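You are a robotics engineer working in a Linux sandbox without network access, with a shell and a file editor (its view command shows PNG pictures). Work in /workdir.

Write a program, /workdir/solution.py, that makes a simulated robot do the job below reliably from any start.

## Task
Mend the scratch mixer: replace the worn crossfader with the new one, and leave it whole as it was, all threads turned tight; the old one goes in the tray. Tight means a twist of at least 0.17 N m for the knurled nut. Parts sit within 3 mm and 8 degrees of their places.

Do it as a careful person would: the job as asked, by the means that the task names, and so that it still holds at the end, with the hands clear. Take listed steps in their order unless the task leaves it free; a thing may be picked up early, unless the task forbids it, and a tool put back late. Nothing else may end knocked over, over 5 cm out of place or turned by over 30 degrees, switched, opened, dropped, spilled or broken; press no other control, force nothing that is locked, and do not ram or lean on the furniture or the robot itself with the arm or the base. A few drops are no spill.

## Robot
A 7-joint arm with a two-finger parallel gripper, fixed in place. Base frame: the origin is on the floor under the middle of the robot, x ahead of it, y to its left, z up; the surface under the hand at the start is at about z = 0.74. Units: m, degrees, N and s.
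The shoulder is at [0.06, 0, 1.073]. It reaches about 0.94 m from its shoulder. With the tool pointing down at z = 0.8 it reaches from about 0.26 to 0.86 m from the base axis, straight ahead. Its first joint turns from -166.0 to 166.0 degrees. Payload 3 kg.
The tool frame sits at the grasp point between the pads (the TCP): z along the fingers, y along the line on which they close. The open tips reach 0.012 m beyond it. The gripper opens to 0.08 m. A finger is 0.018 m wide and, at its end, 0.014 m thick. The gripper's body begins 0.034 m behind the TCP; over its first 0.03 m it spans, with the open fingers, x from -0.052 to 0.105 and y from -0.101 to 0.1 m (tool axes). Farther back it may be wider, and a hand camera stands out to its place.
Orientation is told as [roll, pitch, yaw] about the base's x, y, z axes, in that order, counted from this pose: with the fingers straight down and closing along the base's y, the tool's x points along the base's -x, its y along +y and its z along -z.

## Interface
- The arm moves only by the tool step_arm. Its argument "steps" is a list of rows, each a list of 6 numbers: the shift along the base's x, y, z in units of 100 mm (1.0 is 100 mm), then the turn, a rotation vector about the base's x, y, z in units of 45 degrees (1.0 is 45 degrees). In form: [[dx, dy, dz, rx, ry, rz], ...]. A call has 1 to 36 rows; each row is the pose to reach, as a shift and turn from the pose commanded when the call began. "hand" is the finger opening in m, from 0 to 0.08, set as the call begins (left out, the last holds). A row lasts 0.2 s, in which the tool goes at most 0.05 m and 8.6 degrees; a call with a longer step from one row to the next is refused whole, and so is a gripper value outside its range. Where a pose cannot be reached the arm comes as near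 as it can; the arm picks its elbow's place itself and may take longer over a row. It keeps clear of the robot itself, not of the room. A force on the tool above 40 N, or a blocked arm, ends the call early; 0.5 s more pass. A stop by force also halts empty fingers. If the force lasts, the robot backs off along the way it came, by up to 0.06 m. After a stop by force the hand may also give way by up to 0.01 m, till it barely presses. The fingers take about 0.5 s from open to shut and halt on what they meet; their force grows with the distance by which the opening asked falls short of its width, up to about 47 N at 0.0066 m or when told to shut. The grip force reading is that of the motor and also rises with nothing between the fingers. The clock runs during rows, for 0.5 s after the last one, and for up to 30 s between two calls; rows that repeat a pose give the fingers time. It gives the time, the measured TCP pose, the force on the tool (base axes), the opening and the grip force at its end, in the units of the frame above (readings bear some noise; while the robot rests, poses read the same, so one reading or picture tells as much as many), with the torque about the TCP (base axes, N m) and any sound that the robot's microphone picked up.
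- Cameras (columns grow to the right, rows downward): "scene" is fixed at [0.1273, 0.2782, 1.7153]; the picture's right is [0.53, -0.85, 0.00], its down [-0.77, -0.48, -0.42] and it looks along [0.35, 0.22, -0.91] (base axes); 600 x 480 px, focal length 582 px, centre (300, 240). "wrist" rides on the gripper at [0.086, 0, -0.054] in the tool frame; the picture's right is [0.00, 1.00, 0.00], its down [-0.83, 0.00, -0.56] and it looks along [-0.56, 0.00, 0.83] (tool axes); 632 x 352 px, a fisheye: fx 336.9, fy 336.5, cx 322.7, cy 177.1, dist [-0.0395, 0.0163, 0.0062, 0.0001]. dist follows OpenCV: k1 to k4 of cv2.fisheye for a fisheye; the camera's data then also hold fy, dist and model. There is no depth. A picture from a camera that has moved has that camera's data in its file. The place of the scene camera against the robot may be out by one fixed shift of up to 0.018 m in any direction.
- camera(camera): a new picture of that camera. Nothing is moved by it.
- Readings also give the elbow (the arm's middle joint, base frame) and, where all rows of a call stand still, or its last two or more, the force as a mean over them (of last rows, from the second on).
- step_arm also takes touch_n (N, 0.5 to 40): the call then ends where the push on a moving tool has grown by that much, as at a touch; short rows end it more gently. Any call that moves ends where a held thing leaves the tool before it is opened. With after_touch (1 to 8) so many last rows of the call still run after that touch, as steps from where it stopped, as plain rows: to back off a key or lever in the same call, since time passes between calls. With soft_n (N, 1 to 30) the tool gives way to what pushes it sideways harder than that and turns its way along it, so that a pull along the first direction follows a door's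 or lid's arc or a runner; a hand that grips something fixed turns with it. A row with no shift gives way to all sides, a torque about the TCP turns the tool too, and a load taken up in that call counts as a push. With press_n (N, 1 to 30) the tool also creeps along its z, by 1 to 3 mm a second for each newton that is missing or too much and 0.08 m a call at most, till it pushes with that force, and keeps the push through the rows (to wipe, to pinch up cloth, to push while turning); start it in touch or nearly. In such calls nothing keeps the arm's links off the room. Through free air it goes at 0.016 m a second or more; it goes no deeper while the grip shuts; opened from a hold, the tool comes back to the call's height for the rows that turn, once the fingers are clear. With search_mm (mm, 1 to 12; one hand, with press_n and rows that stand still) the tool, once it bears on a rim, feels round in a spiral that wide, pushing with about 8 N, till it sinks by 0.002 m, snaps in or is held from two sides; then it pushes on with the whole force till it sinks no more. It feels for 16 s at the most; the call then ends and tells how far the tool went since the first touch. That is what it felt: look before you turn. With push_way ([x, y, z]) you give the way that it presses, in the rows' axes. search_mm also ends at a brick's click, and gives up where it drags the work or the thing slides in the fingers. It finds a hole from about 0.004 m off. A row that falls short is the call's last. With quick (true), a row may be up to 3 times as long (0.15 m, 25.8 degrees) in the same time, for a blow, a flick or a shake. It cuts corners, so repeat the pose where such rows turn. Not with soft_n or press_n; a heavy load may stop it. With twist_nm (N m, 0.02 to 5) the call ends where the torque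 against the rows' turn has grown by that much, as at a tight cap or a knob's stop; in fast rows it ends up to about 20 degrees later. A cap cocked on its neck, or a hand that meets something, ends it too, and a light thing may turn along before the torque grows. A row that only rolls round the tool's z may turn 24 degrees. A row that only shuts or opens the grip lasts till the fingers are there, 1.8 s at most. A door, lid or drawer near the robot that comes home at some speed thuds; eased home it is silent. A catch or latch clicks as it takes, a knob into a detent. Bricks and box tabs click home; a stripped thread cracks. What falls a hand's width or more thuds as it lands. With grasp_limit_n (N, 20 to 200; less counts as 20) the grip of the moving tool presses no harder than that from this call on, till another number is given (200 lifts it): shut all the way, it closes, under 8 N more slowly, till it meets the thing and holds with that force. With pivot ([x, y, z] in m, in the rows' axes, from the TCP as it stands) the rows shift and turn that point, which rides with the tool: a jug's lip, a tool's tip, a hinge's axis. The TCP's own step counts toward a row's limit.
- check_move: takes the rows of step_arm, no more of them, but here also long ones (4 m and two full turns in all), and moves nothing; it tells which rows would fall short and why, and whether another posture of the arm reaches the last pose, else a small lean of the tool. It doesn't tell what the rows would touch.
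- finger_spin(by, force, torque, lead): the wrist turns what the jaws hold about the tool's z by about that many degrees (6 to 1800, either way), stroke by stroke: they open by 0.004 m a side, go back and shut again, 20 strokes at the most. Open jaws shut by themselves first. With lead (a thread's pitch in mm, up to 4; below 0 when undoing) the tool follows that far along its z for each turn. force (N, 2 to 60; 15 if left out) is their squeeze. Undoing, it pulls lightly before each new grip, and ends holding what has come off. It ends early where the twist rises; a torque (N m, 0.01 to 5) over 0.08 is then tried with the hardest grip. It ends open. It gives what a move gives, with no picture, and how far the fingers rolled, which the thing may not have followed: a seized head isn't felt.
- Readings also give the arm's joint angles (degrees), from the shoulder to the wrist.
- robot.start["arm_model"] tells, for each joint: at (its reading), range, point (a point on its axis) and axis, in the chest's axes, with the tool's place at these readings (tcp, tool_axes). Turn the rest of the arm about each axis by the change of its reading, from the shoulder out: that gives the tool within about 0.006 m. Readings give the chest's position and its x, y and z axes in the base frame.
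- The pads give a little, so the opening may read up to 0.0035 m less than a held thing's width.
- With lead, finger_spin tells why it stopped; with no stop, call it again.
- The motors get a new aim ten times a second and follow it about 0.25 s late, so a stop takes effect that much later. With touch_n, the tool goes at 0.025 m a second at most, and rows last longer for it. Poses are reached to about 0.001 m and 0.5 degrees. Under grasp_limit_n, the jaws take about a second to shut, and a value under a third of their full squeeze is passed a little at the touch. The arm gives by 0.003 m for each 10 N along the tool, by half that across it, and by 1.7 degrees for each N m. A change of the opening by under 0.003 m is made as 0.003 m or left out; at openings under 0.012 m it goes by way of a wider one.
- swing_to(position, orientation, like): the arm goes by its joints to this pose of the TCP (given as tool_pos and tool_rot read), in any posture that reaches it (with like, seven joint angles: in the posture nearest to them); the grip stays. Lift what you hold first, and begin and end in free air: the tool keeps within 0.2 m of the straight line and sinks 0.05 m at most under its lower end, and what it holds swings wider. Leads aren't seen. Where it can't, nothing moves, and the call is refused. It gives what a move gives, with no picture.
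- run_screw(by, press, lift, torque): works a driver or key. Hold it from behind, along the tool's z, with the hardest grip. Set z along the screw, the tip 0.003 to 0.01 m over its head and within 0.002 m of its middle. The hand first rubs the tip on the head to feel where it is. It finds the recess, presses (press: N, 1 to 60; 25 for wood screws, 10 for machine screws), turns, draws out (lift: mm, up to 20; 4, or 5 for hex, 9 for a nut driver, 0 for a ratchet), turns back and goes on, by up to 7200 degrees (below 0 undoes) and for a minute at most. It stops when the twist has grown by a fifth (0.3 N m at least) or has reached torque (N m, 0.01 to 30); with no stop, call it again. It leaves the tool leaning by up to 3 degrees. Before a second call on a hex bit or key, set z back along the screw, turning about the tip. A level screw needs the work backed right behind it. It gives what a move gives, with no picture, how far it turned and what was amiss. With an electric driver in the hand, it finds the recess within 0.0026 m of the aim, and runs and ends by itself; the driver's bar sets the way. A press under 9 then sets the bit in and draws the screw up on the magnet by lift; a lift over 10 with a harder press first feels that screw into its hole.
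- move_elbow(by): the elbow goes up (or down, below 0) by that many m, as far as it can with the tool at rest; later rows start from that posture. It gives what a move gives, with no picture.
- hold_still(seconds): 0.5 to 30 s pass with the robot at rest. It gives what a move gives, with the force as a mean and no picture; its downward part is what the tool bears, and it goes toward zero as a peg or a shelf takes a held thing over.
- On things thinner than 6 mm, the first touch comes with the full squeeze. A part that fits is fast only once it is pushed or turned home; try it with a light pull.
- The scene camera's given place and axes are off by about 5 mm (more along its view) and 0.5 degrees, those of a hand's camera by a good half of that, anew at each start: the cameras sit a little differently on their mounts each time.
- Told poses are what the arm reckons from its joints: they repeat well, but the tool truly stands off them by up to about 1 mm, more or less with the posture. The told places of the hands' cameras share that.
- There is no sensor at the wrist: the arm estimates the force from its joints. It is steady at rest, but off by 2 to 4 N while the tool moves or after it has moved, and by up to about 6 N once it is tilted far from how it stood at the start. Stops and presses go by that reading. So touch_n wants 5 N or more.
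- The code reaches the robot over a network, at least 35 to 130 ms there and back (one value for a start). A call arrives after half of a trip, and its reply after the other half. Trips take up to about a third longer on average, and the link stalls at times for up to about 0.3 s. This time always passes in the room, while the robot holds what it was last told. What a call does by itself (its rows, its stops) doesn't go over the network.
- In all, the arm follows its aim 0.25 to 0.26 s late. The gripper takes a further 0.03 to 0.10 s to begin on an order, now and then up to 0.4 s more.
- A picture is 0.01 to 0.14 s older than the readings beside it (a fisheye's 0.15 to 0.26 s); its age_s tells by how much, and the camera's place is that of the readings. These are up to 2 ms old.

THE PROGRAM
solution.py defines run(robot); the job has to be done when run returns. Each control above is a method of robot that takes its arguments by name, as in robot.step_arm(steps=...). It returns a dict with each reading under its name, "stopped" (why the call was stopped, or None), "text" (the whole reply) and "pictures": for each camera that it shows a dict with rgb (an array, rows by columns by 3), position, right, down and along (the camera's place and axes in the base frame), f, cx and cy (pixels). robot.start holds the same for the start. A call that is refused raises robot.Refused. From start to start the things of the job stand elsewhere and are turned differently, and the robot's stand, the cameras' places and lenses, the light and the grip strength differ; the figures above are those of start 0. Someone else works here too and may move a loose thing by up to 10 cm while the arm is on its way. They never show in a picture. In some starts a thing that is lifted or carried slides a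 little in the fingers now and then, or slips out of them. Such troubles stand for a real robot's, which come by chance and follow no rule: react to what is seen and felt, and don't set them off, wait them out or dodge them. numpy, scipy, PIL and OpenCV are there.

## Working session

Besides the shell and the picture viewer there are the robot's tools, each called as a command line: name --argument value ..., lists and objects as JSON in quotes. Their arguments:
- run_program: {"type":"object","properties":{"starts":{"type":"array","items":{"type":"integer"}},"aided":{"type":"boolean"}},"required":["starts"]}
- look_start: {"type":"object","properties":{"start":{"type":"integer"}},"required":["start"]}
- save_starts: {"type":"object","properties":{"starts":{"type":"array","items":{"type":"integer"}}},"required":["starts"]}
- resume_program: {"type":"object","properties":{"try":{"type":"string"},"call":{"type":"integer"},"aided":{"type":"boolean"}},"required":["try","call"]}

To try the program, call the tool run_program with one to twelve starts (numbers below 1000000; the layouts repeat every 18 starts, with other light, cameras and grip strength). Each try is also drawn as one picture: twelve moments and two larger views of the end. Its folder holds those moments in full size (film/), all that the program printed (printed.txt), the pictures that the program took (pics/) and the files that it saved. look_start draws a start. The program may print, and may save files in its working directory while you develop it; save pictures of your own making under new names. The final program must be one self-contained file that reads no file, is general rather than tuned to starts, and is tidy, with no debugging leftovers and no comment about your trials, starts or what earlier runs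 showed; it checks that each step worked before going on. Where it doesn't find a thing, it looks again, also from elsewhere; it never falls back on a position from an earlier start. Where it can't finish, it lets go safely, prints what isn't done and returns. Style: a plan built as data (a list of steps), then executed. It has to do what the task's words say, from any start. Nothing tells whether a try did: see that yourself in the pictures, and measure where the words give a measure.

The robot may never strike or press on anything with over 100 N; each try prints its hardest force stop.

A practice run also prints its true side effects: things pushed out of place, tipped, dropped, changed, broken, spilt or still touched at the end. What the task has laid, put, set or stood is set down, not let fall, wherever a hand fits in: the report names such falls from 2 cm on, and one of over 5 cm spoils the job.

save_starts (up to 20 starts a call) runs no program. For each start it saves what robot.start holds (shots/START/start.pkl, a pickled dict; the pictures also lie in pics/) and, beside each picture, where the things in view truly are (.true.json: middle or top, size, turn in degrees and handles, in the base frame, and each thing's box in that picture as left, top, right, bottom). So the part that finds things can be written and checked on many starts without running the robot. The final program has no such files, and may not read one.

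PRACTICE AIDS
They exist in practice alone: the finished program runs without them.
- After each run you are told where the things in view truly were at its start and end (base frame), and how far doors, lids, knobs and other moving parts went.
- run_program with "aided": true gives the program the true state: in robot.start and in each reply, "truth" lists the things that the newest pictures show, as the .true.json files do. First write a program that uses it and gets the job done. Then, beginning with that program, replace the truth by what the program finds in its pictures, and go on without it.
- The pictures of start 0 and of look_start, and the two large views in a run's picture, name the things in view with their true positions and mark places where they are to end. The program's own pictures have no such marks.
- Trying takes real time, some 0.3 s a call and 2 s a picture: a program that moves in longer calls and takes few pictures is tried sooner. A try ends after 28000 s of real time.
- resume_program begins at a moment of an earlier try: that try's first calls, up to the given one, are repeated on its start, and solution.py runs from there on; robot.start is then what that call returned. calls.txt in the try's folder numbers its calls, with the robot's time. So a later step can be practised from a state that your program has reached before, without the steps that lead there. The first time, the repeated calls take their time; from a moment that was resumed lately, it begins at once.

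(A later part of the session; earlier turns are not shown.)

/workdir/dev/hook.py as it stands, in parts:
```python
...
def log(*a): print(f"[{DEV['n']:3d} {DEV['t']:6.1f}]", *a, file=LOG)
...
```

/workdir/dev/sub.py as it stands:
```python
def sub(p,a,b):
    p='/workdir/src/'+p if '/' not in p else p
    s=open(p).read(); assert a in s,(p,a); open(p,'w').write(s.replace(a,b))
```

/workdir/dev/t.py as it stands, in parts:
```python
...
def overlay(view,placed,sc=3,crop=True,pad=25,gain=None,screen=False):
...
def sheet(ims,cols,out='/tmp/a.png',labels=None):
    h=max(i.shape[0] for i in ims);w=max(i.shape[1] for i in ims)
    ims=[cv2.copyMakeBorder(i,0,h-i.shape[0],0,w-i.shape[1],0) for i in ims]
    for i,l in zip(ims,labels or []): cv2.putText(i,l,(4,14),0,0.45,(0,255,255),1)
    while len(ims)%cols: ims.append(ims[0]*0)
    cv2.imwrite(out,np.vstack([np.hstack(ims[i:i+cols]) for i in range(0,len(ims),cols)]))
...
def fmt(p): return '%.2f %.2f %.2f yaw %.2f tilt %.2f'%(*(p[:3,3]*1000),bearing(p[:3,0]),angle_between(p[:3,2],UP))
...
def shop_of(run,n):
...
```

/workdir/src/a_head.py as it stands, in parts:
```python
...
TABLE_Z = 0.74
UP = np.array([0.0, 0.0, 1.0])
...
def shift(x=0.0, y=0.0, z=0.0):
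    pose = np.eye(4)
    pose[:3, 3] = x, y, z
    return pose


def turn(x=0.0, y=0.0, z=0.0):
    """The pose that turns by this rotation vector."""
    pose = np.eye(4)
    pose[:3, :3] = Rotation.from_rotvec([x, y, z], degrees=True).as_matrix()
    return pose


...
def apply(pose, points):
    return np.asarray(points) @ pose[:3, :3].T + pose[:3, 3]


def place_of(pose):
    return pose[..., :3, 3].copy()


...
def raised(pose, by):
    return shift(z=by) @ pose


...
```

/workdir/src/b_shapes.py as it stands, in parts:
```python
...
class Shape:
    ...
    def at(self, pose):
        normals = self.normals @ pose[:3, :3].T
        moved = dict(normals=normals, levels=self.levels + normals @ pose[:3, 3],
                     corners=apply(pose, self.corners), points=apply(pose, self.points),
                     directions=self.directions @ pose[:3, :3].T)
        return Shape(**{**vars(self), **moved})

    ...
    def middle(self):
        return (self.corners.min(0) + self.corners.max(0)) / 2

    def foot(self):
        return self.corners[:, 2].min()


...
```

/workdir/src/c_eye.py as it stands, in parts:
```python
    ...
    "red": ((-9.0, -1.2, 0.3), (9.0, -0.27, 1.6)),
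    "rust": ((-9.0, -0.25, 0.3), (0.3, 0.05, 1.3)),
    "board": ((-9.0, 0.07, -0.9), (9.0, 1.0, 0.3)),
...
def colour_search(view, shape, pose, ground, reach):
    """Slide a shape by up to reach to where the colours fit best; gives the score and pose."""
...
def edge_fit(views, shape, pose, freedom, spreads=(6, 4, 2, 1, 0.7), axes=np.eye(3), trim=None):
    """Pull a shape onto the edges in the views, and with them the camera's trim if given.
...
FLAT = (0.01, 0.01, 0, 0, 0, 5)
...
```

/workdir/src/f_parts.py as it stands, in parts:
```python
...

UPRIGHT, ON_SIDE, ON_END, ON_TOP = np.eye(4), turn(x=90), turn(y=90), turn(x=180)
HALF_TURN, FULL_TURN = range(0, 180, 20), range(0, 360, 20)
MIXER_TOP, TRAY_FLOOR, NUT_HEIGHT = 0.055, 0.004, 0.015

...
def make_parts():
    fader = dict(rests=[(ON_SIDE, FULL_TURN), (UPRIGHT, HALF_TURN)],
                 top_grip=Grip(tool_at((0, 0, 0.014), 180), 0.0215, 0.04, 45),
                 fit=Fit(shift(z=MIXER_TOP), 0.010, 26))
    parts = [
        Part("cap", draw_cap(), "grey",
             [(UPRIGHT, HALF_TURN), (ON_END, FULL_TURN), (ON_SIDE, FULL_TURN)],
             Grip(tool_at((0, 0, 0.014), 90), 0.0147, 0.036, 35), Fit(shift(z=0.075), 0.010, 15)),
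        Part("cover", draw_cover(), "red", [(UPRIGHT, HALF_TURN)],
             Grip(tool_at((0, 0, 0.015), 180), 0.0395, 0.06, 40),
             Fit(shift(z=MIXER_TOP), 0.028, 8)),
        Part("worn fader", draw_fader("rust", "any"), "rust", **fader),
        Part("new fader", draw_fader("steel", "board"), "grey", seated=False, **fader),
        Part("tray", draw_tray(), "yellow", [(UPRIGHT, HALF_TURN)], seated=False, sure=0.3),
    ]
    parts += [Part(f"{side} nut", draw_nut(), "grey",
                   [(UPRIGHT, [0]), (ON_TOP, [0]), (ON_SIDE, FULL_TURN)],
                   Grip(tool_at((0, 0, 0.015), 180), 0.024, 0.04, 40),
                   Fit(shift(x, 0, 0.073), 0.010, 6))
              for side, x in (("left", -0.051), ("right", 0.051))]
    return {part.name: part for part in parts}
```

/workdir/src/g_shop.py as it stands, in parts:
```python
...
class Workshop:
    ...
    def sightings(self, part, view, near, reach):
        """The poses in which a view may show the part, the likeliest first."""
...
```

```bash
cd /workdir && cat src/h_hand.py src/i_job.py
```

```text
# ------------------------------------------------------------------ handling

HOVER = 0.055
ROOMY = 0.8  # the awkwardness up to which a pose is good enough
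ON_NUT = shift(z=NUT_HEIGHT) @ turn(z=-90)


def grasp(shop, part, grip):
    """Come down on a part and shut the fingers on it."""
    arm, tool = shop.arm, part.pose @ grip.frame
    arm.travel(raised(tool, 0.035), hand=grip.opening)
    if arm.feel(tool):
        raise Setback(f"the fingers met something on their way to the {part.name}")
    arm.fingers(0, grip.force)
    if abs(arm.gap - grip.width) > 0.003:
        raise Setback(f"the fingers missed the {part.name}")
    x, _, z = place_of(inverse(arm.pose) @ tool)
    part.grip, part.hold = grip, shift(x, 0, z) @ inverse(grip.frame)


def let_go(shop):
    part = shop.arm.unload()
    shop.arm.fingers(part.grip.opening)


def take(shop, part, grip):
    """Lift a loose part, after a last look from above."""
    view = shop.look(raised(part.pose @ grip.frame, HOVER), hand=grip.opening)
    if not shop.shows(view, part, part.pose):
        raise Setback(f"the {part.name} is no longer where it was")
    grasp(shop, part, grip)
    shop.arm.load = part
    shop.arm.rise(HOVER)


def take_upright(shop, part):
    """Lift a standing part, the same way round as before where that is handy."""
    angles = np.arange(0, 360, 30 if part.is_nut() else 180)
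    poses = [part.pose @ turn(z=angle) for angle in angles]
    tools = [pose @ part.top_grip.frame for pose in poses]
    costs = shop.awkwardness(tools, part.top_grip.opening, part) + abs(wrap(angles)) / 500
    part.pose = poses[shop.first_in_reach(tools, costs)]
    take(shop, part, part.top_grip)


def take_lying(shop, part):
    tools = [part.pose @ grip.frame for grip in MOVING_GRIPS]
    costs = [shop.awkwardness([tool], grip.opening, part)[0] + 3 * grip.width
             for tool, grip in zip(tools, MOVING_GRIPS)]
    take(shop, part, MOVING_GRIPS[shop.first_in_reach(tools, costs)])


def apron(part, pose):
    """Points on the table under and closely around a part."""
    corners = part.shape.at(pose).corners
    middle = corners.mean(0)
    outward = unit((corners - middle) * [1, 1, 0])
    hull = cv2.convexHull(np.float32((corners + 0.015 * outward)[:, :2].copy()))[:, 0]
    grid = middle[:2] + 0.012 * (np.argwhere(np.ones((17, 17))) - 8)
    grid = grid[[cv2.pointPolygonTest(hull, tuple(point), False) >= 0 for point in grid]]
    return np.c_[grid, np.full(len(grid), TABLE_Z)]


def free_spot(shop, later=None):
    """The handiest pose for the load on the table; later is a tool pose that it must leave open."""
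    part = shop.arm.load
    tilt = UPRIGHT if part.grip is part.top_grip else ON_SIDE
    rests = np.array(resting_poses(part.shape, [(tilt, range(0, 360, 15))], (0, 0), TABLE_Z))
    around = apply(part.hold @ inverse(rests[0]), apron(part, rests[0]))
    places, margins = shop.bench.places()
    radii, way = apart(places, (0, 0)), apart(places, place_of(shop.mixer))
    costs = 0.7 * way + 25 * np.maximum(0.07 + np.abs(part.shape.corners).max() - margins, 0)
    usable = (radii > 0.4) & (radii < 0.76) & (way < 0.6) & (costs < 1.5)
    poses = np.array([shift(*place) @ rests for place in places[usable]]).reshape(-1, 4, 4)
    tools = poses @ inverse(part.hold)
    costs = np.repeat(costs[usable], len(rests))
    costs += shop.awkwardness(tools, part.grip.opening, more=around)
    if later is not None:
        costs += shop.awkwardness(poses @ later, TILTING_GRIP.opening)
    return poses[shop.first_in_reach(tools if later is None else poses @ later, costs)]


def set_down(shop, pose, on_table=True):
    """Lower the load till it bears, let go and draw back."""
    arm, part = shop.arm, shop.arm.load
    view = shop.look(raised(pose @ inverse(part.hold), HOVER))
    ground = apron(part, pose)
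    taken = on_table and (view.sample(view.match("table"), view.project(ground)[None]) < 0.15).mean() > 0.15
    if not taken:
        tool = pose @ inverse(part.hold)
        arm.travel(raised(tool, 0.025))
        arm.feel(raised(tool, -0.009))
    height = (arm.pose @ part.hold)[2, 3] - pose[2, 3]
    if height > 0.006 and on_table:
        shop.bench.block(ground)
    if not -0.004 < height <= 0.006:
        raise Setback(f"the {part.name} does not come to rest where it is meant to")
    let_go(shop)
    part.pose = raised(part.pose, -height)
    arm.rise(HOVER)


def park(shop):
    """Put the load by. While the new fader lies on its side, a nut gets room to serve as its stand."""
    part, fader = shop.arm.load, shop.parts["new fader"]
    as_stand = part.is_nut() and not fader.seated and not fader.upright()
    set_down(shop, free_spot(shop, ON_NUT @ TILTING_GRIP.frame if as_stand else None))
    if not shop.shows(shop.look(), part, part.pose):
        shop.locate(part)


def stand_on_nut(shop):
    """The best loose nut as a stand for the fader, the fader's pose on it, and the awkwardness."""
    found = []
    for nut in shop.loose():
        if nut.is_nut():
            poses = np.array([shift(*place_of(nut.pose)) @ turn(z=yaw) @ ON_NUT
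                              for yaw in range(0, 360, 10)])
            costs = shop.awkwardness(poses @ TILTING_GRIP.frame, TILTING_GRIP.opening, nut)
            index = shop.first_in_reach(poses @ TILTING_GRIP.frame, costs)
            found.append((costs[index], nut, poses[index]))
    if not found:
        raise Setback("there is no nut to stand the fader on")
    return min(found, key=score_of)


def stand_up(shop, part):
    """See to it that a loose part stands upright."""
    arm = shop.arm
    for _ in range(4):
        if arm.load is not part:
            shop.locate(part)
            if part.upright():
                return
            tool = part.pose @ TILTING_GRIP.frame
            if shop.awkwardness([tool], TILTING_GRIP.opening, part)[0] < ROOMY and arm.can_reach(tool):
                take(shop, part, TILTING_GRIP)
            else:
                take_lying(shop, part)
        if part.grip is TILTING_GRIP:
            shop.locate(stand_on_nut(shop)[1])
            set_down(shop, stand_on_nut(shop)[2], on_table=False)
        else:
            set_down(shop, free_spot(shop, TILTING_GRIP.frame))
    raise Setback(f"the {part.name} does not stay upright")


def spot_in_tray(shop):
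    """The load's pose in the tray; for a far tray the hand leans outward."""
    part, tray = shop.arm.load, shop.parts["tray"]
    sideways = heading(bearing(place_of(tray.pose)) + 90)
    choices = [(x, y, lean, yaw) for x in (-0.02, -0.01, 0, 0.01, 0.02) for y in (-0.015, 0, 0.015)
               for lean in (0, 6, 12, 18) for yaw in range(0, 360, 15)]
    tools = np.array([shift(*apply(tray.pose, (x, y, 0))) @ turn(*-lean * sideways)
                      @ tool_at((0, 0, 0), yaw) for x, y, lean, yaw in choices])
    tips = underside(part.grip.opening)
    points = carried(tools, np.vstack([part.shape.at(part.hold).corners, tips[tips[:, 2] > -0.01]]))
    tools[:, 2, 3] += TABLE_Z + TRAY_FLOOR - points[..., 2].min(1)
    extent = abs(apply(inverse(tray.pose), points)[..., :2]).max(1)
    costs = (shop.awkwardness(tools, part.grip.opening, tray) + np.abs(choices) @ [4, 6, 0.03, 0]
             + 200 * np.maximum(extent - [0.055, 0.040], 0).sum(1))
    return tools[shop.first_in_reach(tools, costs)] @ part.hold


# ------------------------------------------------------------------ the steps of the job

STROKE = 125  # a stroke of the wrist goes this far to either side of its middle
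STROKES = 10  # enough for the length of a stud's thread
NUT_FREE, NUT_LIGHT, NUT_FIRM = 0.033, 0.021, 0.016
TIGHT = 0.26


def over_seat(shop, part):
    """Look at the mixer from above a part's seat, and note where it stands now."""
    tool = at_least(raised(shop.seat_of(part) @ part.top_grip.frame, 0.04), CRUISE_Z)
    view = shop.look(tool) if shop.arm.load else shop.look(tool, hand=0.07)
    shop.track_mixer(view)
    return view


def twirl(arm, way, squeeze, strokes):
    """Turn the nut between the fingers stroke by stroke: way 1 undoes it, way -1 does it up."""
    for _ in range(strokes):
        arm.roll(-way * STROKE, NUT_FREE)
        arm.roll(way * STROKE, squeeze)


def unseat(shop, part):
    """Take a part off the mixer."""
    arm = shop.arm
    height = shop.standoff(part, over_seat(shop, part))
    part.pose = raised(shop.seat_of(part), height if 0.002 < height < 0.02 else 0)
    grasp(shop, part, part.top_grip)
    if part.is_nut():
        twirl(arm, 1, NUT_FIRM, STROKES)
        arm.roll(0, NUT_FREE)
        arm.fingers(0, part.grip.force)
    start = arm.aim
    arm.load, part.seated = part, False
    if arm.feel(raised(start, part.fit.entry + 0.008), part.fit.push + 5):
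        arm.follow([start])
        let_go(shop)
        part.seated = True
        raise Setback(f"the {part.name} is still held fast")
    arm.rise(0.02)


def insert(shop, part):
    """Bring the load down on its seat, feel it in and push it home."""
    arm = shop.arm
    over_seat(shop, part)
    tool = shop.seat_of(part) @ inverse(part.hold)
    depth = 0.005 if part.is_nut() else 0.0

    def height():
        return arm.pose[2, 3] - tool[2, 3] - depth

    arm.travel(raised(tool, part.fit.entry + 0.008))
    arm.feel(raised(tool, -0.005))
    if height() > 0.002:
        arm.press(part.fit.push, search_mm=3)
    if height() > 0.003:
        raise Setback(f"the {part.name} does not go onto its seat")
    if not part.is_nut():
        arm.press(part.fit.push)


def screw_down(shop, nut):
    arm = shop.arm
    arm.roll(-STROKE, NUT_LIGHT)
    arm.unload()
    nut.seated = True
    twirl(arm, -1, NUT_LIGHT, STROKES - 1)
    arm.roll(0, NUT_FREE)
    arm.rise(0.03)
    over_seat(shop, nut)
    nut.pose = shop.seat_of(nut)
    grasp(shop, nut, nut.top_grip)
    if not any(arm.spin_tight(TIGHT) for _ in range(4)):
        raise Setback(f"the {nut.name} does not get tight")


def check_seat(shop, part):
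    if shop.standoff(part, over_seat(shop, part)) > 0.0025:
        view = shop.look(shop.mixer @ tool_at((0, 0, 0.13), 100))
        shop.track_mixer(view)
        if shop.standoff(part, view) > 0.0025:
            raise Setback(f"the {part.name} is not home")


def survey(shop):
    wide = shop.map_bench(shop.calibrate([shop.find_mixer()]))
    for part in shop.parts["tray"], shop.parts["new fader"]:
        found = [sighting for view in wide[:2]
                 for sighting in shop.sightings(part, view, place_of(shop.mixer), 0.45)]
        part.pose = max(found, key=score_of, default=(0, None))[1]
        shop.locate(part)
        shop.bench.forget(part.placed())


def take_off(shop, part):
    if part.seated:
        unseat(shop, part)
    if shop.arm.load is part:
        park(shop)
    else:
        shop.locate(part)


def scrap(shop, part):
    def in_tray():
        shop.locate(part)
        return shop.surface_under(part, part.pose)[0] == "yellow"

    if part.seated:
        unseat(shop, part)
    if shop.arm.load is not part:
        if in_tray():
            return
        (take_upright if part.upright() else take_lying)(shop, part)
    shop.locate(shop.parts["tray"])
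    set_down(shop, spot_in_tray(shop), on_table=False)
    if not in_tray():
        raise Setback(f"the {part.name} is not in the tray")


def fit(shop, part):
    if part.seated:
        unseat(shop, part)
    if shop.arm.load is not part or part.grip is not part.top_grip:
        stand_up(shop, part)
        take_upright(shop, part)
    insert(shop, part)
    if part.is_nut():
        screw_down(shop, part)
    else:
        let_go(shop)
        part.seated = True
    shop.arm.rise(0.03)
    check_seat(shop, part)


def stand_clear(shop):
    shop.arm.travel(overview(bearing(place_of(shop.mixer))))


PLAN = [
    ("find the mixer, the tray and the new fader", survey),
    ("pull off the cap", take_off, "cap"),
    ("undo the right nut", take_off, "right nut"),
    ("stand the new fader on its pins' end", stand_up, "new fader"),
    ("undo the left nut", take_off, "left nut"),
    ("lift off the cover", take_off, "cover"),
    ("put the worn fader in the tray", scrap, "worn fader"),
    ("plug in the new fader", fit, "new fader"),
    ("put the cover back", fit, "cover"),
    ("do the left nut up tight", fit, "left nut"),
    ("do the right nut up tight", fit, "right nut"),
    ("push the cap on", fit, "cap"),
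    ("take the hand away", stand_clear),
]
ATTEMPTS = 6


def withdraw(arm):
    """Get up from the work; fingers that carry nothing let go first."""
    if not arm.load and arm.gap < 0.07:
        arm.fingers(min(arm.gap + 0.016, 0.08))
    arm.rise(max(CRUISE_Z - arm.aim[2, 3], 0.005))


def attempt(shop, title, action, *names):
    """Carry out one step, beginning afresh after a setback; tells whether it is done."""
    for count in range(ATTEMPTS):
        try:
            if count:
                withdraw(shop.arm)
            action(shop, *[shop.parts[name] for name in names])
            return True
        except (Setback, shop.arm.robot.Refused) as trouble:
            print(f"{title}: {trouble}")
    return False


def give_up(shop):
    if shop.arm.load:
        set_down(shop, free_spot(shop))
    withdraw(shop.arm)


def run(robot):
    shop = Workshop(robot)
    for index, step in enumerate(PLAN):
        if not attempt(shop, *step):
            attempt(shop, "let go", give_up)
            print("Not done:", "; ".join(title for title, *_ in PLAN[index:]))
            return
    print("Done: the new fader is in, the mixer is whole and the worn fader is in the tray.")
```

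```bash
cd /workdir && cat dev/hook.py dev/t.py dev/lg.sh dev/sub.py; ls runs | tail -20
```

```text
# ---- dev hook
import pickle, time, traceback, sys
LOG = open('log.txt', 'w', buffering=1)
DEV = dict(n=0, truth=[], t=0, views=0)
def log(*a): print(f"[{DEV['n']:3d} {DEV['t']:6.1f}]", *a, file=LOG)
def _f(p): return 'None' if p is None else '(%.1f %.1f %.1f yaw %.1f tilt %.1f)' % (*(p[:3, 3] * 1000), bearing(p[:3, 0]), angle_between(p[:3, 2], UP))
TN = {'cap': 'fader cap', 'cover': 'fader cover', 'worn fader': 'worn crossfader', 'new fader': 'new crossfader', 'tray': 'scrap tray', 'left nut': 'knurled nut', 'right nut': 'knurled nut', 'mixer': 'scratch mixer'}
def _tr(name, near):
    c = [t for t in DEV['truth'] if t['name'] == TN[name]]
    if not c: return ''
    t = min(c, key=lambda t: np.linalg.norm(np.array(t.get('centre', t.get('top'))) - near))
    p = np.array(t.get('centre', t.get('top')))
    return 'TRUE d=%s yaw %s tilt %s' % (np.round((near - p) * 1000, 1).tolist(), t.get('yaw'), t.get('tilt'))
def _mid(part, pose): return apply(pose, part.shape.middle())
class Spy:
    def __init__(s, r): s.r = r; s.start = r.start; s.Refused = r.Refused
    def __getattr__(s, name):
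        def call(**kw):
            d = getattr(s.r, name)(**kw); DEV['n'] += 1; DEV['t'] = d.get('time_s', DEV['t'])
            if d.get('truth'): DEV['truth'] = d['truth']
            if name == 'camera': return d
            extra = [l for l in d['text'].split('\n') if not l.startswith(('chest', 'elbow', 'joint', 'time_s', 'tool_', 'contact_', 'moment', 'finger_gap', 'grip_force', 'every row', 'mean force'))]
            k = {a: b for a, b in kw.items() if a not in ('steps', 'quick', 'push_way', 'grasp_limit_n')}
            if name == 'check_move':
                if extra: log('   check', extra[0][:200])
            else: log('  ', name if name != 'step_arm' else f"x{len(kw['steps'])}", k or '', np.round(np.array(d['tool_pos']) * 1000, 1).tolist(), d['tool_rot'], 'F', d['contact_force'], 'gap %.1f' % (d['finger_gap'] * 1000), ' / '.join(extra).replace('the force on the tool changed by as much as was asked; the commanded pose now lies on the row\'s line, as far along as the tool got', 'TOUCH')[:300])
            return d
        return call
def _wrap(owner, name, after=None, before=None):
    orig = owner[name] if isinstance(owner, dict) else getattr(owner, name)
    def w(*a, **k):
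        if before: before(*a, **k)
        r = orig(*a, **k)
        if after: after(r, *a, **k)
        return r
    if isinstance(owner, dict): owner[name] = w
    else: setattr(owner, name, w)
G = globals()
def _state(shop): return {k: v for k, v in vars(shop).items() if k not in ('arm', 'bench', 'parts')} | {'parts': {n: {k: getattr(p, k) for k in ('pose', 'hold', 'seated')} for n, p in shop.parts.items()}, 'load': shop.arm.load and shop.arm.load.name, 'tool': shop.arm.pose, 'gap': shop.arm.gap}
def _pic(r, arm, camera):
    DEV['views'] += 1
    pickle.dump(dict(pic=r, state=_state(DEV['shop']), truth=DEV['truth']), open('v%03d.pkl' % DEV['views'], 'wb'))
    log('   view', DEV['views'], camera)
_wrap(Arm, 'picture', _pic)
_wrap(Workshop, '__init__', lambda r, s, robot: DEV.update(shop=s))
_wrap(G, 'edge_fit', lambda r, *a, **k: DEV.setdefault('sup', []).append(round(r[1], 2)))
_wrap(G, 'recognise', lambda r, *a, **k: DEV.update(rec=r))
_mx = lambda s: _f(s.mixer) + ' ' + _tr('mixer', apply(s.mixer, (0, .076, .0415)))
_wrap(Workshop, 'find_mixer', lambda r, s: log('found mixer %.2f' % DEV['rec'][0], _mx(s)))
_wrap(Workshop, 'track_mixer', lambda r, s, v: log('mixer', DEV['sup'][-1], _mx(s)))
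_wrap(Workshop, 'calibrate', lambda r, s, v: log('calibrated', DEV['sup'][-1], _mx(s), np.round(s.trim[:3, 3] * 1000, 1), np.round(turn_between(np.eye(4), s.trim), 2)))
_wrap(Workshop, 'map_bench', lambda r, s, *a: pickle.dump(vars(s.bench), open('bench.pkl', 'wb')))
_wrap(Workshop, 'shows', lambda r, s, v, p, pose: log('shows', p.name, r, '%.2f' % DEV['rec'][0], _f(DEV['rec'][1]), DEV['rec'][1] is not None and _tr(p.name, _mid(p, DEV['rec'][1]))))
_wrap(Workshop, 'sightings', lambda r, s, p, *a: log('sightings', p.name, [('%.2f' % sc, _f(po)) for sc, po in r]))
_wrap(Workshop, 'standoff', lambda r, s, p, v: log('standoff', p.name, '%.1f' % (r * 1000), DEV['sup'][-3:], _tr(p.name, _mid(p, s.seat_of(p)))))
_wrap(Workshop, 'past_load', lambda r, s, v: log('in hand', s.arm.load.name, DEV['sup'][-2:], 'off', np.round((place_of(s.arm.load.hold) - place_of(inverse(s.arm.load.grip.frame))) * 1000, 1), np.round(turn_between(inverse(s.arm.load.grip.frame), s.arm.load.hold), 1), _tr(s.arm.load.name, _mid(s.arm.load, s.arm.pose @ s.arm.load.hold))))
_wrap(Workshop, 'first_in_reach', lambda r, s, tools, costs: log('chose cost %.2f (best %.2f)' % (costs[r], min(costs)), _f(tools[r]), 'wind %.0f' % wind_of(tools[r])))
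_wrap(G, 'attempt', None, lambda shop, title, *a: log('=====', title))
_init = Setback.__init__
Setback.__init__ = lambda s, m: (log('!!!!! SETBACK', m), _init(s, m))[1]
_run = run
def run(robot):
    t0 = time.process_time()
    try: _run(Spy(robot))
    except Exception:
        log(traceback.format_exc()); print(traceback.format_exc()[-600:])
    print('t=%.0f calls=%d cpu=%.0f' % (DEV['t'], DEV['n'], time.process_time() - t0))
import sys,pickle,json,time,glob
sys.path.insert(0,'/workdir/dev')
for _f in sorted(glob.glob('/workdir/src/[a-y]_*.py')): exec(compile(open(_f).read(),_f,'exec'))
def L(run,tag): return pickle.load(open(f'/workdir/runs/{run}/{tag}.pkl','rb'))
def toolpose(d):
    T=np.eye(4); T[:3,:3]=d['R']; T[:3,3]=d['p']; return T
def mkview(d,trim=np.eye(4)): return View(d['pic'],trim,draw_fingers(d['gap']).at(toolpose(d)))
def tr(d,name): return [t for t in d['truth'] if t['name']==name]
def overlay(view,placed,sc=3,crop=True,pad=25,gain=None,screen=False):
    ch,n,st,s=edge_profiles(view,placed,6); uv=view.project(placed.points[ch])
    rgb=view.rgb-2; lo=np.zeros(2,int); hi=view.size
    if crop and len(uv): lo=np.maximum(uv.min(0)-pad,0).astype(int); hi=np.minimum(uv.max(0)+pad,view.size).astype(int)
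    im=rgb[lo[1]:hi[1],lo[0]:hi[0]]; im=im*(gain or 200/np.percentile(im,99))
    if screen: im=im.copy(); im[view.hidden()[lo[1]:hi[1],lo[0]:hi[0]]]+=[0,0,50]
    if sc>20: sc=sc/max(im.shape[:2])
    im=cv2.resize(im.clip(0,255).astype(np.uint8)[...,::-1],None,fx=sc,fy=sc,interpolation=cv2.INTER_CUBIC)
    if len(uv):
        p,w=edge_peaks(st,s); sup=(w*np.exp(-.5*(p/1.2)**2)).max(1)
        for q,k in zip(uv,sup): cv2.circle(im,tuple(np.int32(((q-lo+.5)*sc-.5)*16)),16,(0,int(255*k),int(255*(1-k))),-1,cv2.LINE_AA,4)
    return im
def sheet(ims,cols,out='/tmp/a.png',labels=None):
    h=max(i.shape[0] for i in ims);w=max(i.shape[1] for i in ims)
    ims=[cv2.copyMakeBorder(i,0,h-i.shape[0],0,w-i.shape[1],0) for i in ims]
    for i,l in zip(ims,labels or []): cv2.putText(i,l,(4,14),0,0.45,(0,255,255),1)
    while len(ims)%cols: ims.append(ims[0]*0)
    cv2.imwrite(out,np.vstack([np.hstack(ims[i:i+cols]) for i in range(0,len(ims),cols)]))
def whole(cap=True,nuts=True,cover=True):
    s=[draw_mixer(),draw_fader('rust','any').at(shift(z=.055))]
    if cover: s.append(draw_cover().at(shift(z=.055)))
    if nuts: s+=[draw_nut().at(shift(x,0,.073)) for x in (-.051,.051)]
    if cap: s.append(draw_cap().at(shift(z=.075)))
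    return Shape.join(*s)
def fmt(p): return '%.2f %.2f %.2f yaw %.2f tilt %.2f'%(*(p[:3,3]*1000),bearing(p[:3,0]),angle_between(p[:3,2],UP))
def fmtt(t): return str(np.round(t[:3,3]*1000,2))+str(np.round(turn_between(np.eye(4),t),2))

def lying(t):
    u=heading(t['yaw']-90); c=np.array(t['centre'])-0.010*u; c[2]=.751
    return shift(*c)@turn(z=t['yaw'])@turn(x=90)
def truth(s):
    T = {}
    for c in ['scene', 'wrist']:
        for t in json.load(open(f'/workdir/shots/{s}/pics/000_{c}.true.json'))['things']: T[t['name']] = t
    return T
def start(s): return pickle.load(open(f'/workdir/shots/{s}/start.pkl', 'rb'))
def err(p,q,per=360): return 'none' if p is None else '%.1f/%.1f'%(apart(p[:3,3],q[:3,3])*1000,wrap(bearing(p[:3,0])-bearing(q[:3,0]),per))

def V(run,n):
    d=pickle.load(open(glob.glob(f'/workdir/runs/{run}*/v{n:03d}.pkl')[0],'rb')); s=d['state']
    v=View(d['pic'],s['trim'],draw_fingers(s['gap']).at(s['tool'])) if 'dist' in d['pic'] and d['pic'].get('model')=='fisheye' else View(d['pic'])
    v.d=d; v.s=s; return v
def shop_of(run,n):
    v=V(run,n); s=v.s; shop=Workshop.__new__(Workshop); shop.parts=make_parts(); shop.trim=s['trim']; shop.mixer=s['mixer']
    for k,p in s['parts'].items(): vars(shop.parts[k]).update(p)
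    for p in shop.parts.values(): p.grip=p.top_grip
    class A: pass
    a=shop.arm=A(); a.load=s['load'] and shop.parts[s['load']]; a.pose=a.aim=s['tool']; a.gap=s['gap']; a.shoulder=np.array([.06,0,1.073]); a.can_reach=lambda t:True
    b=glob.glob(f'/workdir/runs/{run}*/bench.pkl')
    if b: shop.bench=Bench.__new__(Bench); vars(shop.bench).update(pickle.load(open(b[0],'rb')))
    return shop,v
def draw_map(shop,marks=(),sc=3):
    h=shop.bench.with_things(shop.things()); im=np.zeros(h.shape+(3,),np.uint8); im[shop.bench.table]=(60,90,60)
    im[h>0]=cv2.applyColorMap(np.uint8(np.clip(h/.1,0,1)*255),cv2.COLORMAP_JET)[h>0]
    im=cv2.resize(im,None,fx=sc,fy=sc,interpolation=cv2.INTER_NEAREST)
    for pts,col in marks:
        for p in pts: q=((p[:2]-shop.bench.corner)/shop.bench.CELL+.5)*sc; cv2.circle(im,(int(q[1]),int(q[0])),1,col,-1)
    a=shop.bench.cells(np.array([.15,-.45]))*sc; b=shop.bench.cells(np.array([1.0,.85]))*sc
    return im[a[0]:b[0],a[1]:b[1]][::-1,::-1].copy()
#!/bin/bash
# lg.sh run from-pattern count : filtered log
f=$(ls -d /workdir/runs/$1*)/log.txt
grep -v -E "view [0-9]+|x1[0-3] \{'hand': 0.0(33|16|21)\}" $f | sed -n "/$2/,\$p" | head -${3:-60} | cut -c1-${4:-230}
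def sub(p,a,b):
    p='/workdir/src/'+p if '/' not in p else p
    s=open(p).read(); assert a in s,(p,a); open(p,'w').write(s.replace(a,b))
010_start0
011_start0
012_start0
013_start1
013_start10
013_start2
013_start3
013_start4
013_start5
013_start6
013_start7
014_start0
015_start0
015_start1
015_start2
015_start4
016_start0
016_start1
016_start2
016_start4
```

View /workdir/start0/pics/000_scene.png

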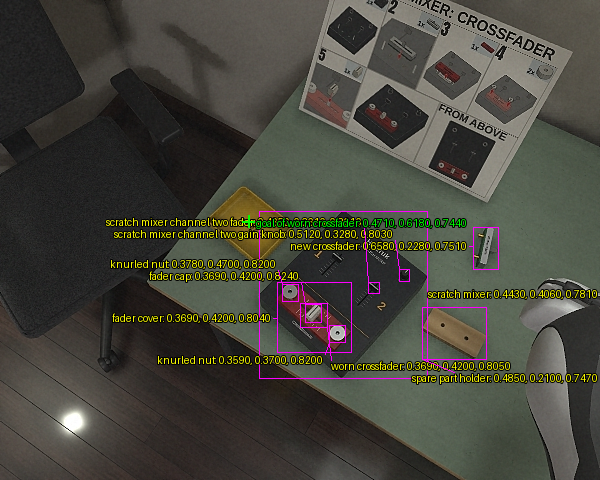

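```bash
cd /workdir && ls runs/016_start4 | head -20; ls runs/016_start4/film; dev/lg.sh 016_start0 "worn fader in the tray" 70 220
```

```text
bench.pkl
calls.txt
film
film.png
log.txt
pics
printed.txt
solution.py
v001.pkl
v002.pkl
v003.pkl
v004.pkl
v005.pkl
v006.pkl
v007.pkl
v008.pkl
v009.pkl
v010.pkl
v011.pkl
v012.pkl
00_0s.png
01_17s.png
02_58s.png
03_85s.png
04_112s.png
05_140s.png
06_198s.png
07_248s.png
08_308s.png
09_383s.png
10_545s.png
11_613s.png
[168  291.4] ===== put the worn fader in the tray
[169  294.2]    x11 {'hand': 0.07} [367.6, 419.4, 865.1] [-0.1, -0.1, 79.7] F [-0.9, 0.2, -0.3] gap 69.6 
[170  294.2] mixer 0.84 (368.1 420.1 740.0 yaw -100.7 tilt 0.0) TRUE d=[-0.2, -0.1, 0.5] yaw -101.0 tilt 0
[170  294.2] standoff worn fader 0.1 [0.83, 0.83, 0.83] TRUE d=[0.1, 0.1, 0.1] yaw -101.0 tilt 0
[171  295.3]    x2 {'hand': 0.04} [368.0, 420.3, 844.3] [-0.1, -0.2, 79.6] F [-0.2, 0.9, 0.3] gap 39.5 
[172  297.5]    x8 {'touch_n': 7} [368.1, 420.2, 809.2] [0.3, 0.1, 79.1] F [0.5, 1.4, 0.2] gap 39.5 
[173  298.4]    x1 {'hand': 0} [368.1, 420.3, 809.5] [0.3, 0.1, 79.1] F [1.1, 1.7, -0.1] gap 21.0 
[174  299.7]    x4 {'touch_n': 31} [368.3, 419.7, 827.3] [0.3, 0.1, 79.1] F [-0.9, 2.1, -3.1] gap 21.0 heard: pop
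[175  300.9]    x3  [368.2, 419.8, 847.1] [0.3, 0.1, 79.1] F [0.6, 1.3, -2.6] gap 21.0 
[176  303.2]    x9  [433.8, 569.7, 865.0] [0.0, 0.1, 97.3] F [-0.2, 1.2, -2.8] gap 21.0 
[177  303.2] in hand worn fader [0.77, 0.77] off [0.2 0.  0.5] [0. 0. 0.] TRUE d=[-0.2, -0.5, -0.4] yaw -83.0 tilt 1
[177  303.2] shows tray True 0.43 (469.6 617.3 740.0 yaw 80.6 tilt 0.0) TRUE d=[-1.4, -0.7, 8.5] yaw -100.0 tilt None
[178  303.2] chose cost 0.42 (best 0.42) (466.4 597.6 768.3 yaw -60.0 tilt 180.0) wind 23
[179  305.2]    x6  [466.1, 597.8, 823.5] [0.2, -0.1, 119.9] F [-0.4, 1.3, 0.1] gap 21.0 
[180  305.2] in hand worn fader [0.72, 0.72] off [0.2 0.  0.5] [0. 0. 0.] TRUE d=[-0.8, -0.4, 0.1] yaw -60.0 tilt 1
[181  306.4]    x3  [466.9, 597.8, 793.6] [0.2, -0.1, 119.9] F [-0.9, 0.8, -1.5] gap 21.0 
[182  308.4]    x7 {'touch_n': 7} [466.7, 597.4, 768.1] [0.2, 0.0, 119.9] F [0.5, 0.5, 1.5] gap 21.0 stopped in row 7: TOUCH
[183  309.4]    x1 {'hand': 0.04} [466.6, 597.3, 767.9] [0.2, 0.0, 119.9] F [0.8, 0.6, 0.6] gap 39.9 
[184  310.9]    x5  [466.6, 597.3, 823.5] [0.2, -0.1, 119.9] F [0.6, 1.3, -0.7] gap 39.9 
[185  312.5]    x5  [429.7, 549.5, 865.5] [-0.2, -0.3, 97.1] F [1.4, 1.6, -2.0] gap 39.9 
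[186  312.5] shows worn fader False 0.14 (466.9 601.5 753.8 yaw -48.3 tilt 0.2) TRUE d=[10.0, 8.5, 4.9] yaw -55.0 tilt 47
[187  313.7]    x3  [462.2, 563.6, 940.4] [-0.1, 0.0, 82.0] F [0.1, 1.7, -1.0] gap 39.9 
[188  313.7] sightings worn fader []
[189  316.6]    x5  [493.8, 576.2, 939.0] [0.0, 0.3, 142.0] F [-0.2, 0.7, -1.7] gap 39.9 
[190  316.6] sightings worn fader []
[191  320.7]    x9  [304.0, 244.2, 1090.0] [0.0, 0.1, 38.7] F [1.1, 1.7, -1.7] gap 39.9 
[192  320.7] sightings worn fader [('0.37', '(467.1 197.5 749.8 yaw 90.9 tilt 0.0)'), ('0.31', '(454.3 588.7 753.8 yaw 128.0 tilt 0.0)')]
[193  324.8]    x7  [466.6, 197.0, 864.9] [-0.1, 0.1, 68.3] F [0.0, 1.9, -1.6] gap 39.9 
[194  324.8] shows worn fader False 0.26 (472.5 194.4 749.8 yaw 90.1 tilt 0.0) TRUE d=[15.5, -398.6, 0.9] yaw -55.0 tilt 47
[195  327.4]    x10  [417.3, 541.5, 865.0] [0.1, 0.0, 97.5] F [1.4, 1.6, -1.4] gap 39.9 
[196  327.4] shows worn fader False 0.00 None False
[197  329.9]    x9  [109.1, 374.2, 1090.3] [0.0, -0.3, 73.9] F [0.2, 0.9, -1.0] gap 39.9 
[198  329.9] sightings worn fader []
[199  334.5]    x10  [389.3, 25.8, 1089.9] [0.2, 0.3, 3.6] F [-0.1, 2.3, -0.8] gap 39.9 
[200  334.5] sightings worn fader [('0.36', '(468.6 192.3 749.8 yaw 90.5 tilt 0.0)'), ('0.36', '(468.6 192.3 749.8 yaw 90.5 tilt 0.0)'), ('0.32', '(382.2 -265.4 749.8 yaw 0.6 tilt 0.0)')]
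[201  337.6]    x5  [349.2, -172.6, 1090.1] [0.0, -0.1, -26.4] F [-0.3, 2.6, -0.6] gap 39.9 
[202  337.6] sightings worn fader [('0.36', '(378.8 -268.1 749.8 yaw 0.6 tilt 0.0)'), ('0.32', '(455.1 -267.7 749.8 yaw -0.2 tilt 0.0)')]
[203  341.2]    x6  [378.8, -268.0, 865.2] [-0.2, -0.1, -35.3] F [1.1, 2.5, -0.5] gap 39.9 
[204  341.2] shows worn fader False 0.27 (380.8 -268.4 749.8 yaw 0.0 tilt 0.0) TRUE d=[-76.2, -861.4, 0.9] yaw -55.0 tilt 47
[205  343.3]    x7  [455.6, -267.4, 864.4] [0.1, 0.1, 59.5] F [-0.5, 0.4, -1.6] gap 39.9 
[206  343.3] shows worn fader False 0.12 (446.9 -278.6 749.8 yaw -2.8 tilt 0.0) TRUE d=[-10.1, -871.6, 0.9] yaw -55.0 tilt 47
[207  347.9]    x19  [294.4, -77.2, 932.2] [0.0, 0.3, 72.7] F [0.3, 0.9, -1.5] gap 39.9 out of reach, approached as far as the arm can: row 7 (row 7: joint 2, 4 at its end (1 is at the shoulder); short by 0.016 m and 1.0
[207  347.9] !!!!! SETBACK the arm did not get where it was sent
[208  348.7]    x1 {'hand': 0.0559} [294.4, -77.2, 932.2] [0.1, 0.2, 72.7] F [0.3, 1.0, -1.6] gap 56.0 
[209  349.6]    x2  [294.2, -76.5, 936.4] [0.0, 0.3, 72.7] F [0.7, 0.4, -0.6] gap 56.0 
[210  352.9]    x13  [429.0, 550.6, 864.5] [0.3, -0.4, 96.9] F [-0.6, 2.2, 0.1] gap 56.0 
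[211  352.9] shows worn fader False 0.12 (471.9 590.1 753.8 yaw -68.2 tilt 0.2) TRUE d=[14.9, -2.9, 4.9] yaw -55.0 tilt 47
[212  354.8]    x5  [462.8, 563.7, 940.4] [-0.1, -0.1, 82.0] F [0.3, 1.7, -1.3] gap 56.0 
[213  354.8] sightings worn fader []
[214  357.5]    x5  [493.2, 576.9, 939.3] [0.3, 0.1, 142.0] F [0.5, 0.9, -1.0] gap 56.0 
[215  357.5] sightings worn fader []
[216  361.4]    x9  [304.5, 243.8, 1089.5] [0.1, -0.4, 38.8] F [0.8, 2.0, -1.1] gap 56.0 
[217  361.4] sightings worn fader [('0.37', '(465.6 196.8 749.8 yaw 90.7 tilt 0.0)')]
[218  365.1]    x7  [465.7, 196.7, 864.9] [0.1, 0.2, 67.5] F [0.5, 1.6, -0.1] gap 56.0 
[219  365.1] shows worn fader False 0.25 (472.3 194.4 749.8 yaw 90.1 tilt 0.0) TRUE d=[15.3, -398.6, 0.9] yaw -55.0 tilt 47
[220  370.3]    x12  [109.6, 374.3, 1090.5] [-0.5, -0.1, 73.8] F [1.2, 1.1, -1.1] gap 56.0 
[221  370.3] sightings worn fader [('0.35', '(446.8 588.3 755.0 yaw 125.5 tilt 90.0)')]
[222  374.8]    x9  [410.7, 540.3, 864.9] [0.1, 0.2, 97.7] F [0.4, 1.0, -1.3] gap 56.0 
[223  374.8] shows worn fader False 0.09 (437.8 573.9 755.0 yaw 133.8 tilt 90.0) TRUE d=[-11.9, -12.1, -4.0] yaw -55.0 tilt 47
[224  378.3]    x14  [388.4, 26.3, 1089.3] [0.0, -0.2, 3.8] F [0.3, 2.1, -1.0] gap 56.0 
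[225  378.3] sightings worn fader [('0.36', '(467.8 192.1 749.8 yaw 90.6 tilt 0.0)'), ('0.36', '(467.8 192.1 749.8 yaw 90.6 tilt 0.0)'), ('0.35', '(356.0 -291.8 749.8 yaw 89.8 tilt 0.0)')]
[226  381.5]    x5  [349.5, -172.7, 1090.3] [0.0, 0.1, -26.1] F [1.5, 2.8, 0.0] gap 56.0 
[227  381.5] sightings worn fader [('0.37', '(380.1 -266.8 749.8 yaw 0.3 tilt 0.0)'), ('0.31', '(456.0 -266.6 749.8 yaw -0.1 tilt 0.0)')]
[228  385.3]    x6  [380.4, -266.5, 865.1] [0.0, 0.1, -35.2] F [0.9, 1.1, -1.1] gap 56.0 
[229  385.3] shows worn fader False 0.26 (381.0 -269.1 749.8 yaw 0.2 tilt 0.0) TRUE d=[-76.0, -862.1, 0.9] yaw -55.0 tilt 47
[230  387.5]    x7  [456.1, -266.5, 865.0] [0.0, -0.1, 60.0] F [1.0, 1.6, -1.3] gap 56.0 
[231  387.5] shows worn fader False 0.13 (446.6 -279.2 749.8 yaw -0.7 tilt 0.0) TRUE d=[-10.4, -872.2, 0.9] yaw -55.0 tilt 47
[232  391.2]    x17  [295.2, -76.7, 931.8] [-0.1, 0.1, 72.8] F [0.6, 1.8, -0.3] gap 56.0 out of reach, approached as far as the arm can: row 5 (row 5: joint 2, 4 at its end (1 is at the shoulder); short by 0.016 m and 1.
[232  391.2] !!!!! SETBACK the arm did not get where it was sent
[233  392.6]    x1 {'hand': 0.07200000000000001} [295.2, -76.6, 931.7] [-0.1, 0.0, 72.8] F [0.6, 1.5, -0.6] gap 72.1 
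```

```bash
cd /workdir && cat > /tmp/e1.py <<'EOF'
exec(open('/workdir/dev/sub.py').read())
sub('c_eye.py','"rust": ((-9.0, -0.25, 0.3), (0.3, 0.05, 1.3)),','"rust": ((-9.0, -0.25, 0.15), (0.3, 0.0, 1.3)),')
sub('f_parts.py','UPRIGHT, ON_SIDE, ON_END, ON_TOP = np.eye(4), turn(x=90), turn(y=90), turn(x=180)\n','UPRIGHT, ON_SIDE, ON_END, ON_TOP = np.eye(4), turn(x=90), turn(y=90), turn(x=180)\nLEANING = turn(x=47)\n')
sub('f_parts.py','rests=[(ON_SIDE, FULL_TURN), (UPRIGHT, HALF_TURN)]','rests=[(ON_SIDE, FULL_TURN), (LEANING, FULL_TURN), (UPRIGHT, HALF_TURN)]')
sub('i_job.py','0.033, 0.021, 0.016','0.033, 0.022, 0.016')
EOF
python3 /tmp/e1.py
cat > /tmp/t1.py <<'EOF'
exec(open('/workdir/dev/t.py').read())
import re
ims=[];labs=[]
for s in (0,1,2,4):
    L_=open(f'/workdir/runs/016_start{s}/log.txt').read().split('\n')
    i=[k for k,l in enumerate(L_) if 'worn fader in the tray' in l][0]
    vs=[]
    for k in range(i,len(L_)):
        m=re.search(r'view (\d+) wrist',L_[k])
        if m and ('shows worn' in L_[k+1] or 'sightings worn' in L_[k+1]): vs.append(int(m.group(1)))
    for n in vs[:3]+vs[4:5]:
        shop,v=shop_of(f'016_start{s}',n); p=shop.parts['worn fader']
        t=[t for t in v.d['truth'] if t['name']=='worn crossfader']
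        near=place_of(v.s['tool'])+0*UP if n==vs[4:5] else place_of(p.pose)
        t0=time.time(); r=shop.sightings(p,v,near,0.05 if n!=vs[-1] else .3)
        print(s,n,'%.1fs'%(time.time()-t0),[('%.2f'%a,fmt(b)) for a,b in r[:2]],t and (t[0]['centre'],t[0]['yaw'],t[0]['tilt']))
        if r: ims.append(overlay(v,p.shape.at(r[0][1]),260));labs.append('%d %d %.2f'%(s,n,r[0][0]))
sheet(ims,4,labels=labs)
EOF
python3 /tmp/t1.py
```

```text
0 38 0.9s [] ([0.457, 0.593, 0.759], -55.0, 47)
0 39 0.5s [] ([0.457, 0.593, 0.759], -55.0, 47)
0 40 0.7s [] ([0.457, 0.593, 0.759], -55.0, 47)
0 42 0.0s [] ([0.457, 0.593, 0.759], -55.0, 47)
1 38 1.2s [('0.38', '519.85 660.30 752.00 yaw -120.33 tilt 47.00')] ([0.514, 0.663, 0.759], -120.0, 47)
1 39 0.7s [('0.41', '519.92 661.24 752.00 yaw -120.07 tilt 47.00')] ([0.514, 0.663, 0.759], -120.0, 47)
1 40 0.7s [('0.34', '520.85 659.01 752.00 yaw -120.22 tilt 47.00')] ([0.514, 0.663, 0.759], -120.0, 47)
1 42 1.1s [('0.38', '520.40 661.11 752.00 yaw -120.00 tilt 47.00')] ([0.514, 0.663, 0.759], -120.0, 47)
2 38 0.7s [('0.47', '579.58 617.60 752.00 yaw -59.85 tilt 47.00')] ([0.572, 0.614, 0.759], -59.0, 47)
2 39 1.0s [('0.40', '579.11 616.68 752.00 yaw -59.58 tilt 47.00')] ([0.572, 0.614, 0.759], -59.0, 47)
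2 40 0.9s [('0.44', '579.12 617.33 752.00 yaw -59.77 tilt 47.00')] ([0.572, 0.614, 0.759], -59.0, 47)
2 42 0.6s [] ([0.572, 0.614, 0.759], -59.0, 47)
4 42 2.6s [('0.50', '645.92 491.29 753.80 yaw 74.92 tilt 0.00'), ('0.38', '378.96 412.14 748.00 yaw 90.00 tilt 47.00')] ([0.646, 0.492, 0.764], -105.0, 0)
```

```bash
cd /workdir && cat > /tmp/t2.py <<'EOF'
exec(open('/workdir/dev/t.py').read())
ims=[]
for s,n in ((0,38),(0,39),(0,40),(1,38),(2,38),(4,42)):
    shop,v=shop_of(f'016_start{s}',n); p=shop.parts['worn fader']
    t=[t for t in v.d['truth'] if t['name']=='worn crossfader'][0]
    R=turn(z=t['yaw'])@turn(x=t['tilt']*(1 if s!=99 else -1))
    best=None
    for R in (turn(z=t['yaw'])@turn(x=t['tilt']),turn(z=t['yaw']+180)@turn(x=t['tilt'])):
        pose=shift(*(np.array(t['centre'])-apply(R,p.shape.middle())))@R
        pose=raised(pose,TABLE_Z+TRAY_FLOOR-p.shape.at(pose).foot())
        cs=colour_search(v,p.shape,pose,'yellow',0.01)[0]; q,sup,_=edge_fit([v],p.shape,pose,FLAT)
        print(s,n,'colour %.2f sup %.2f'%(cs,sup))
        if best is None or cs*sup>best[0]: best=(cs*sup,q)
    im=overlay(v,p.shape.at(best[1]),380,pad=60,screen=True); ims.append(im)
sheet(ims,3)
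EOF
python3 /tmp/t2.py
```

```text
0 38 colour 0.40 sup 0.71
0 38 colour 0.29 sup 0.40
0 39 colour 0.33 sup 0.73
0 39 colour 0.26 sup 0.42
0 40 colour 0.20 sup 0.68
0 40 colour 0.18 sup 0.46
1 38 colour 0.46 sup 0.59
1 38 colour 0.38 sup 0.39
2 38 colour 0.41 sup 0.74
2 38 colour 0.34 sup 0.40
4 42 colour 0.48 sup 0.72
4 42 colour 0.48 sup 0.72
```

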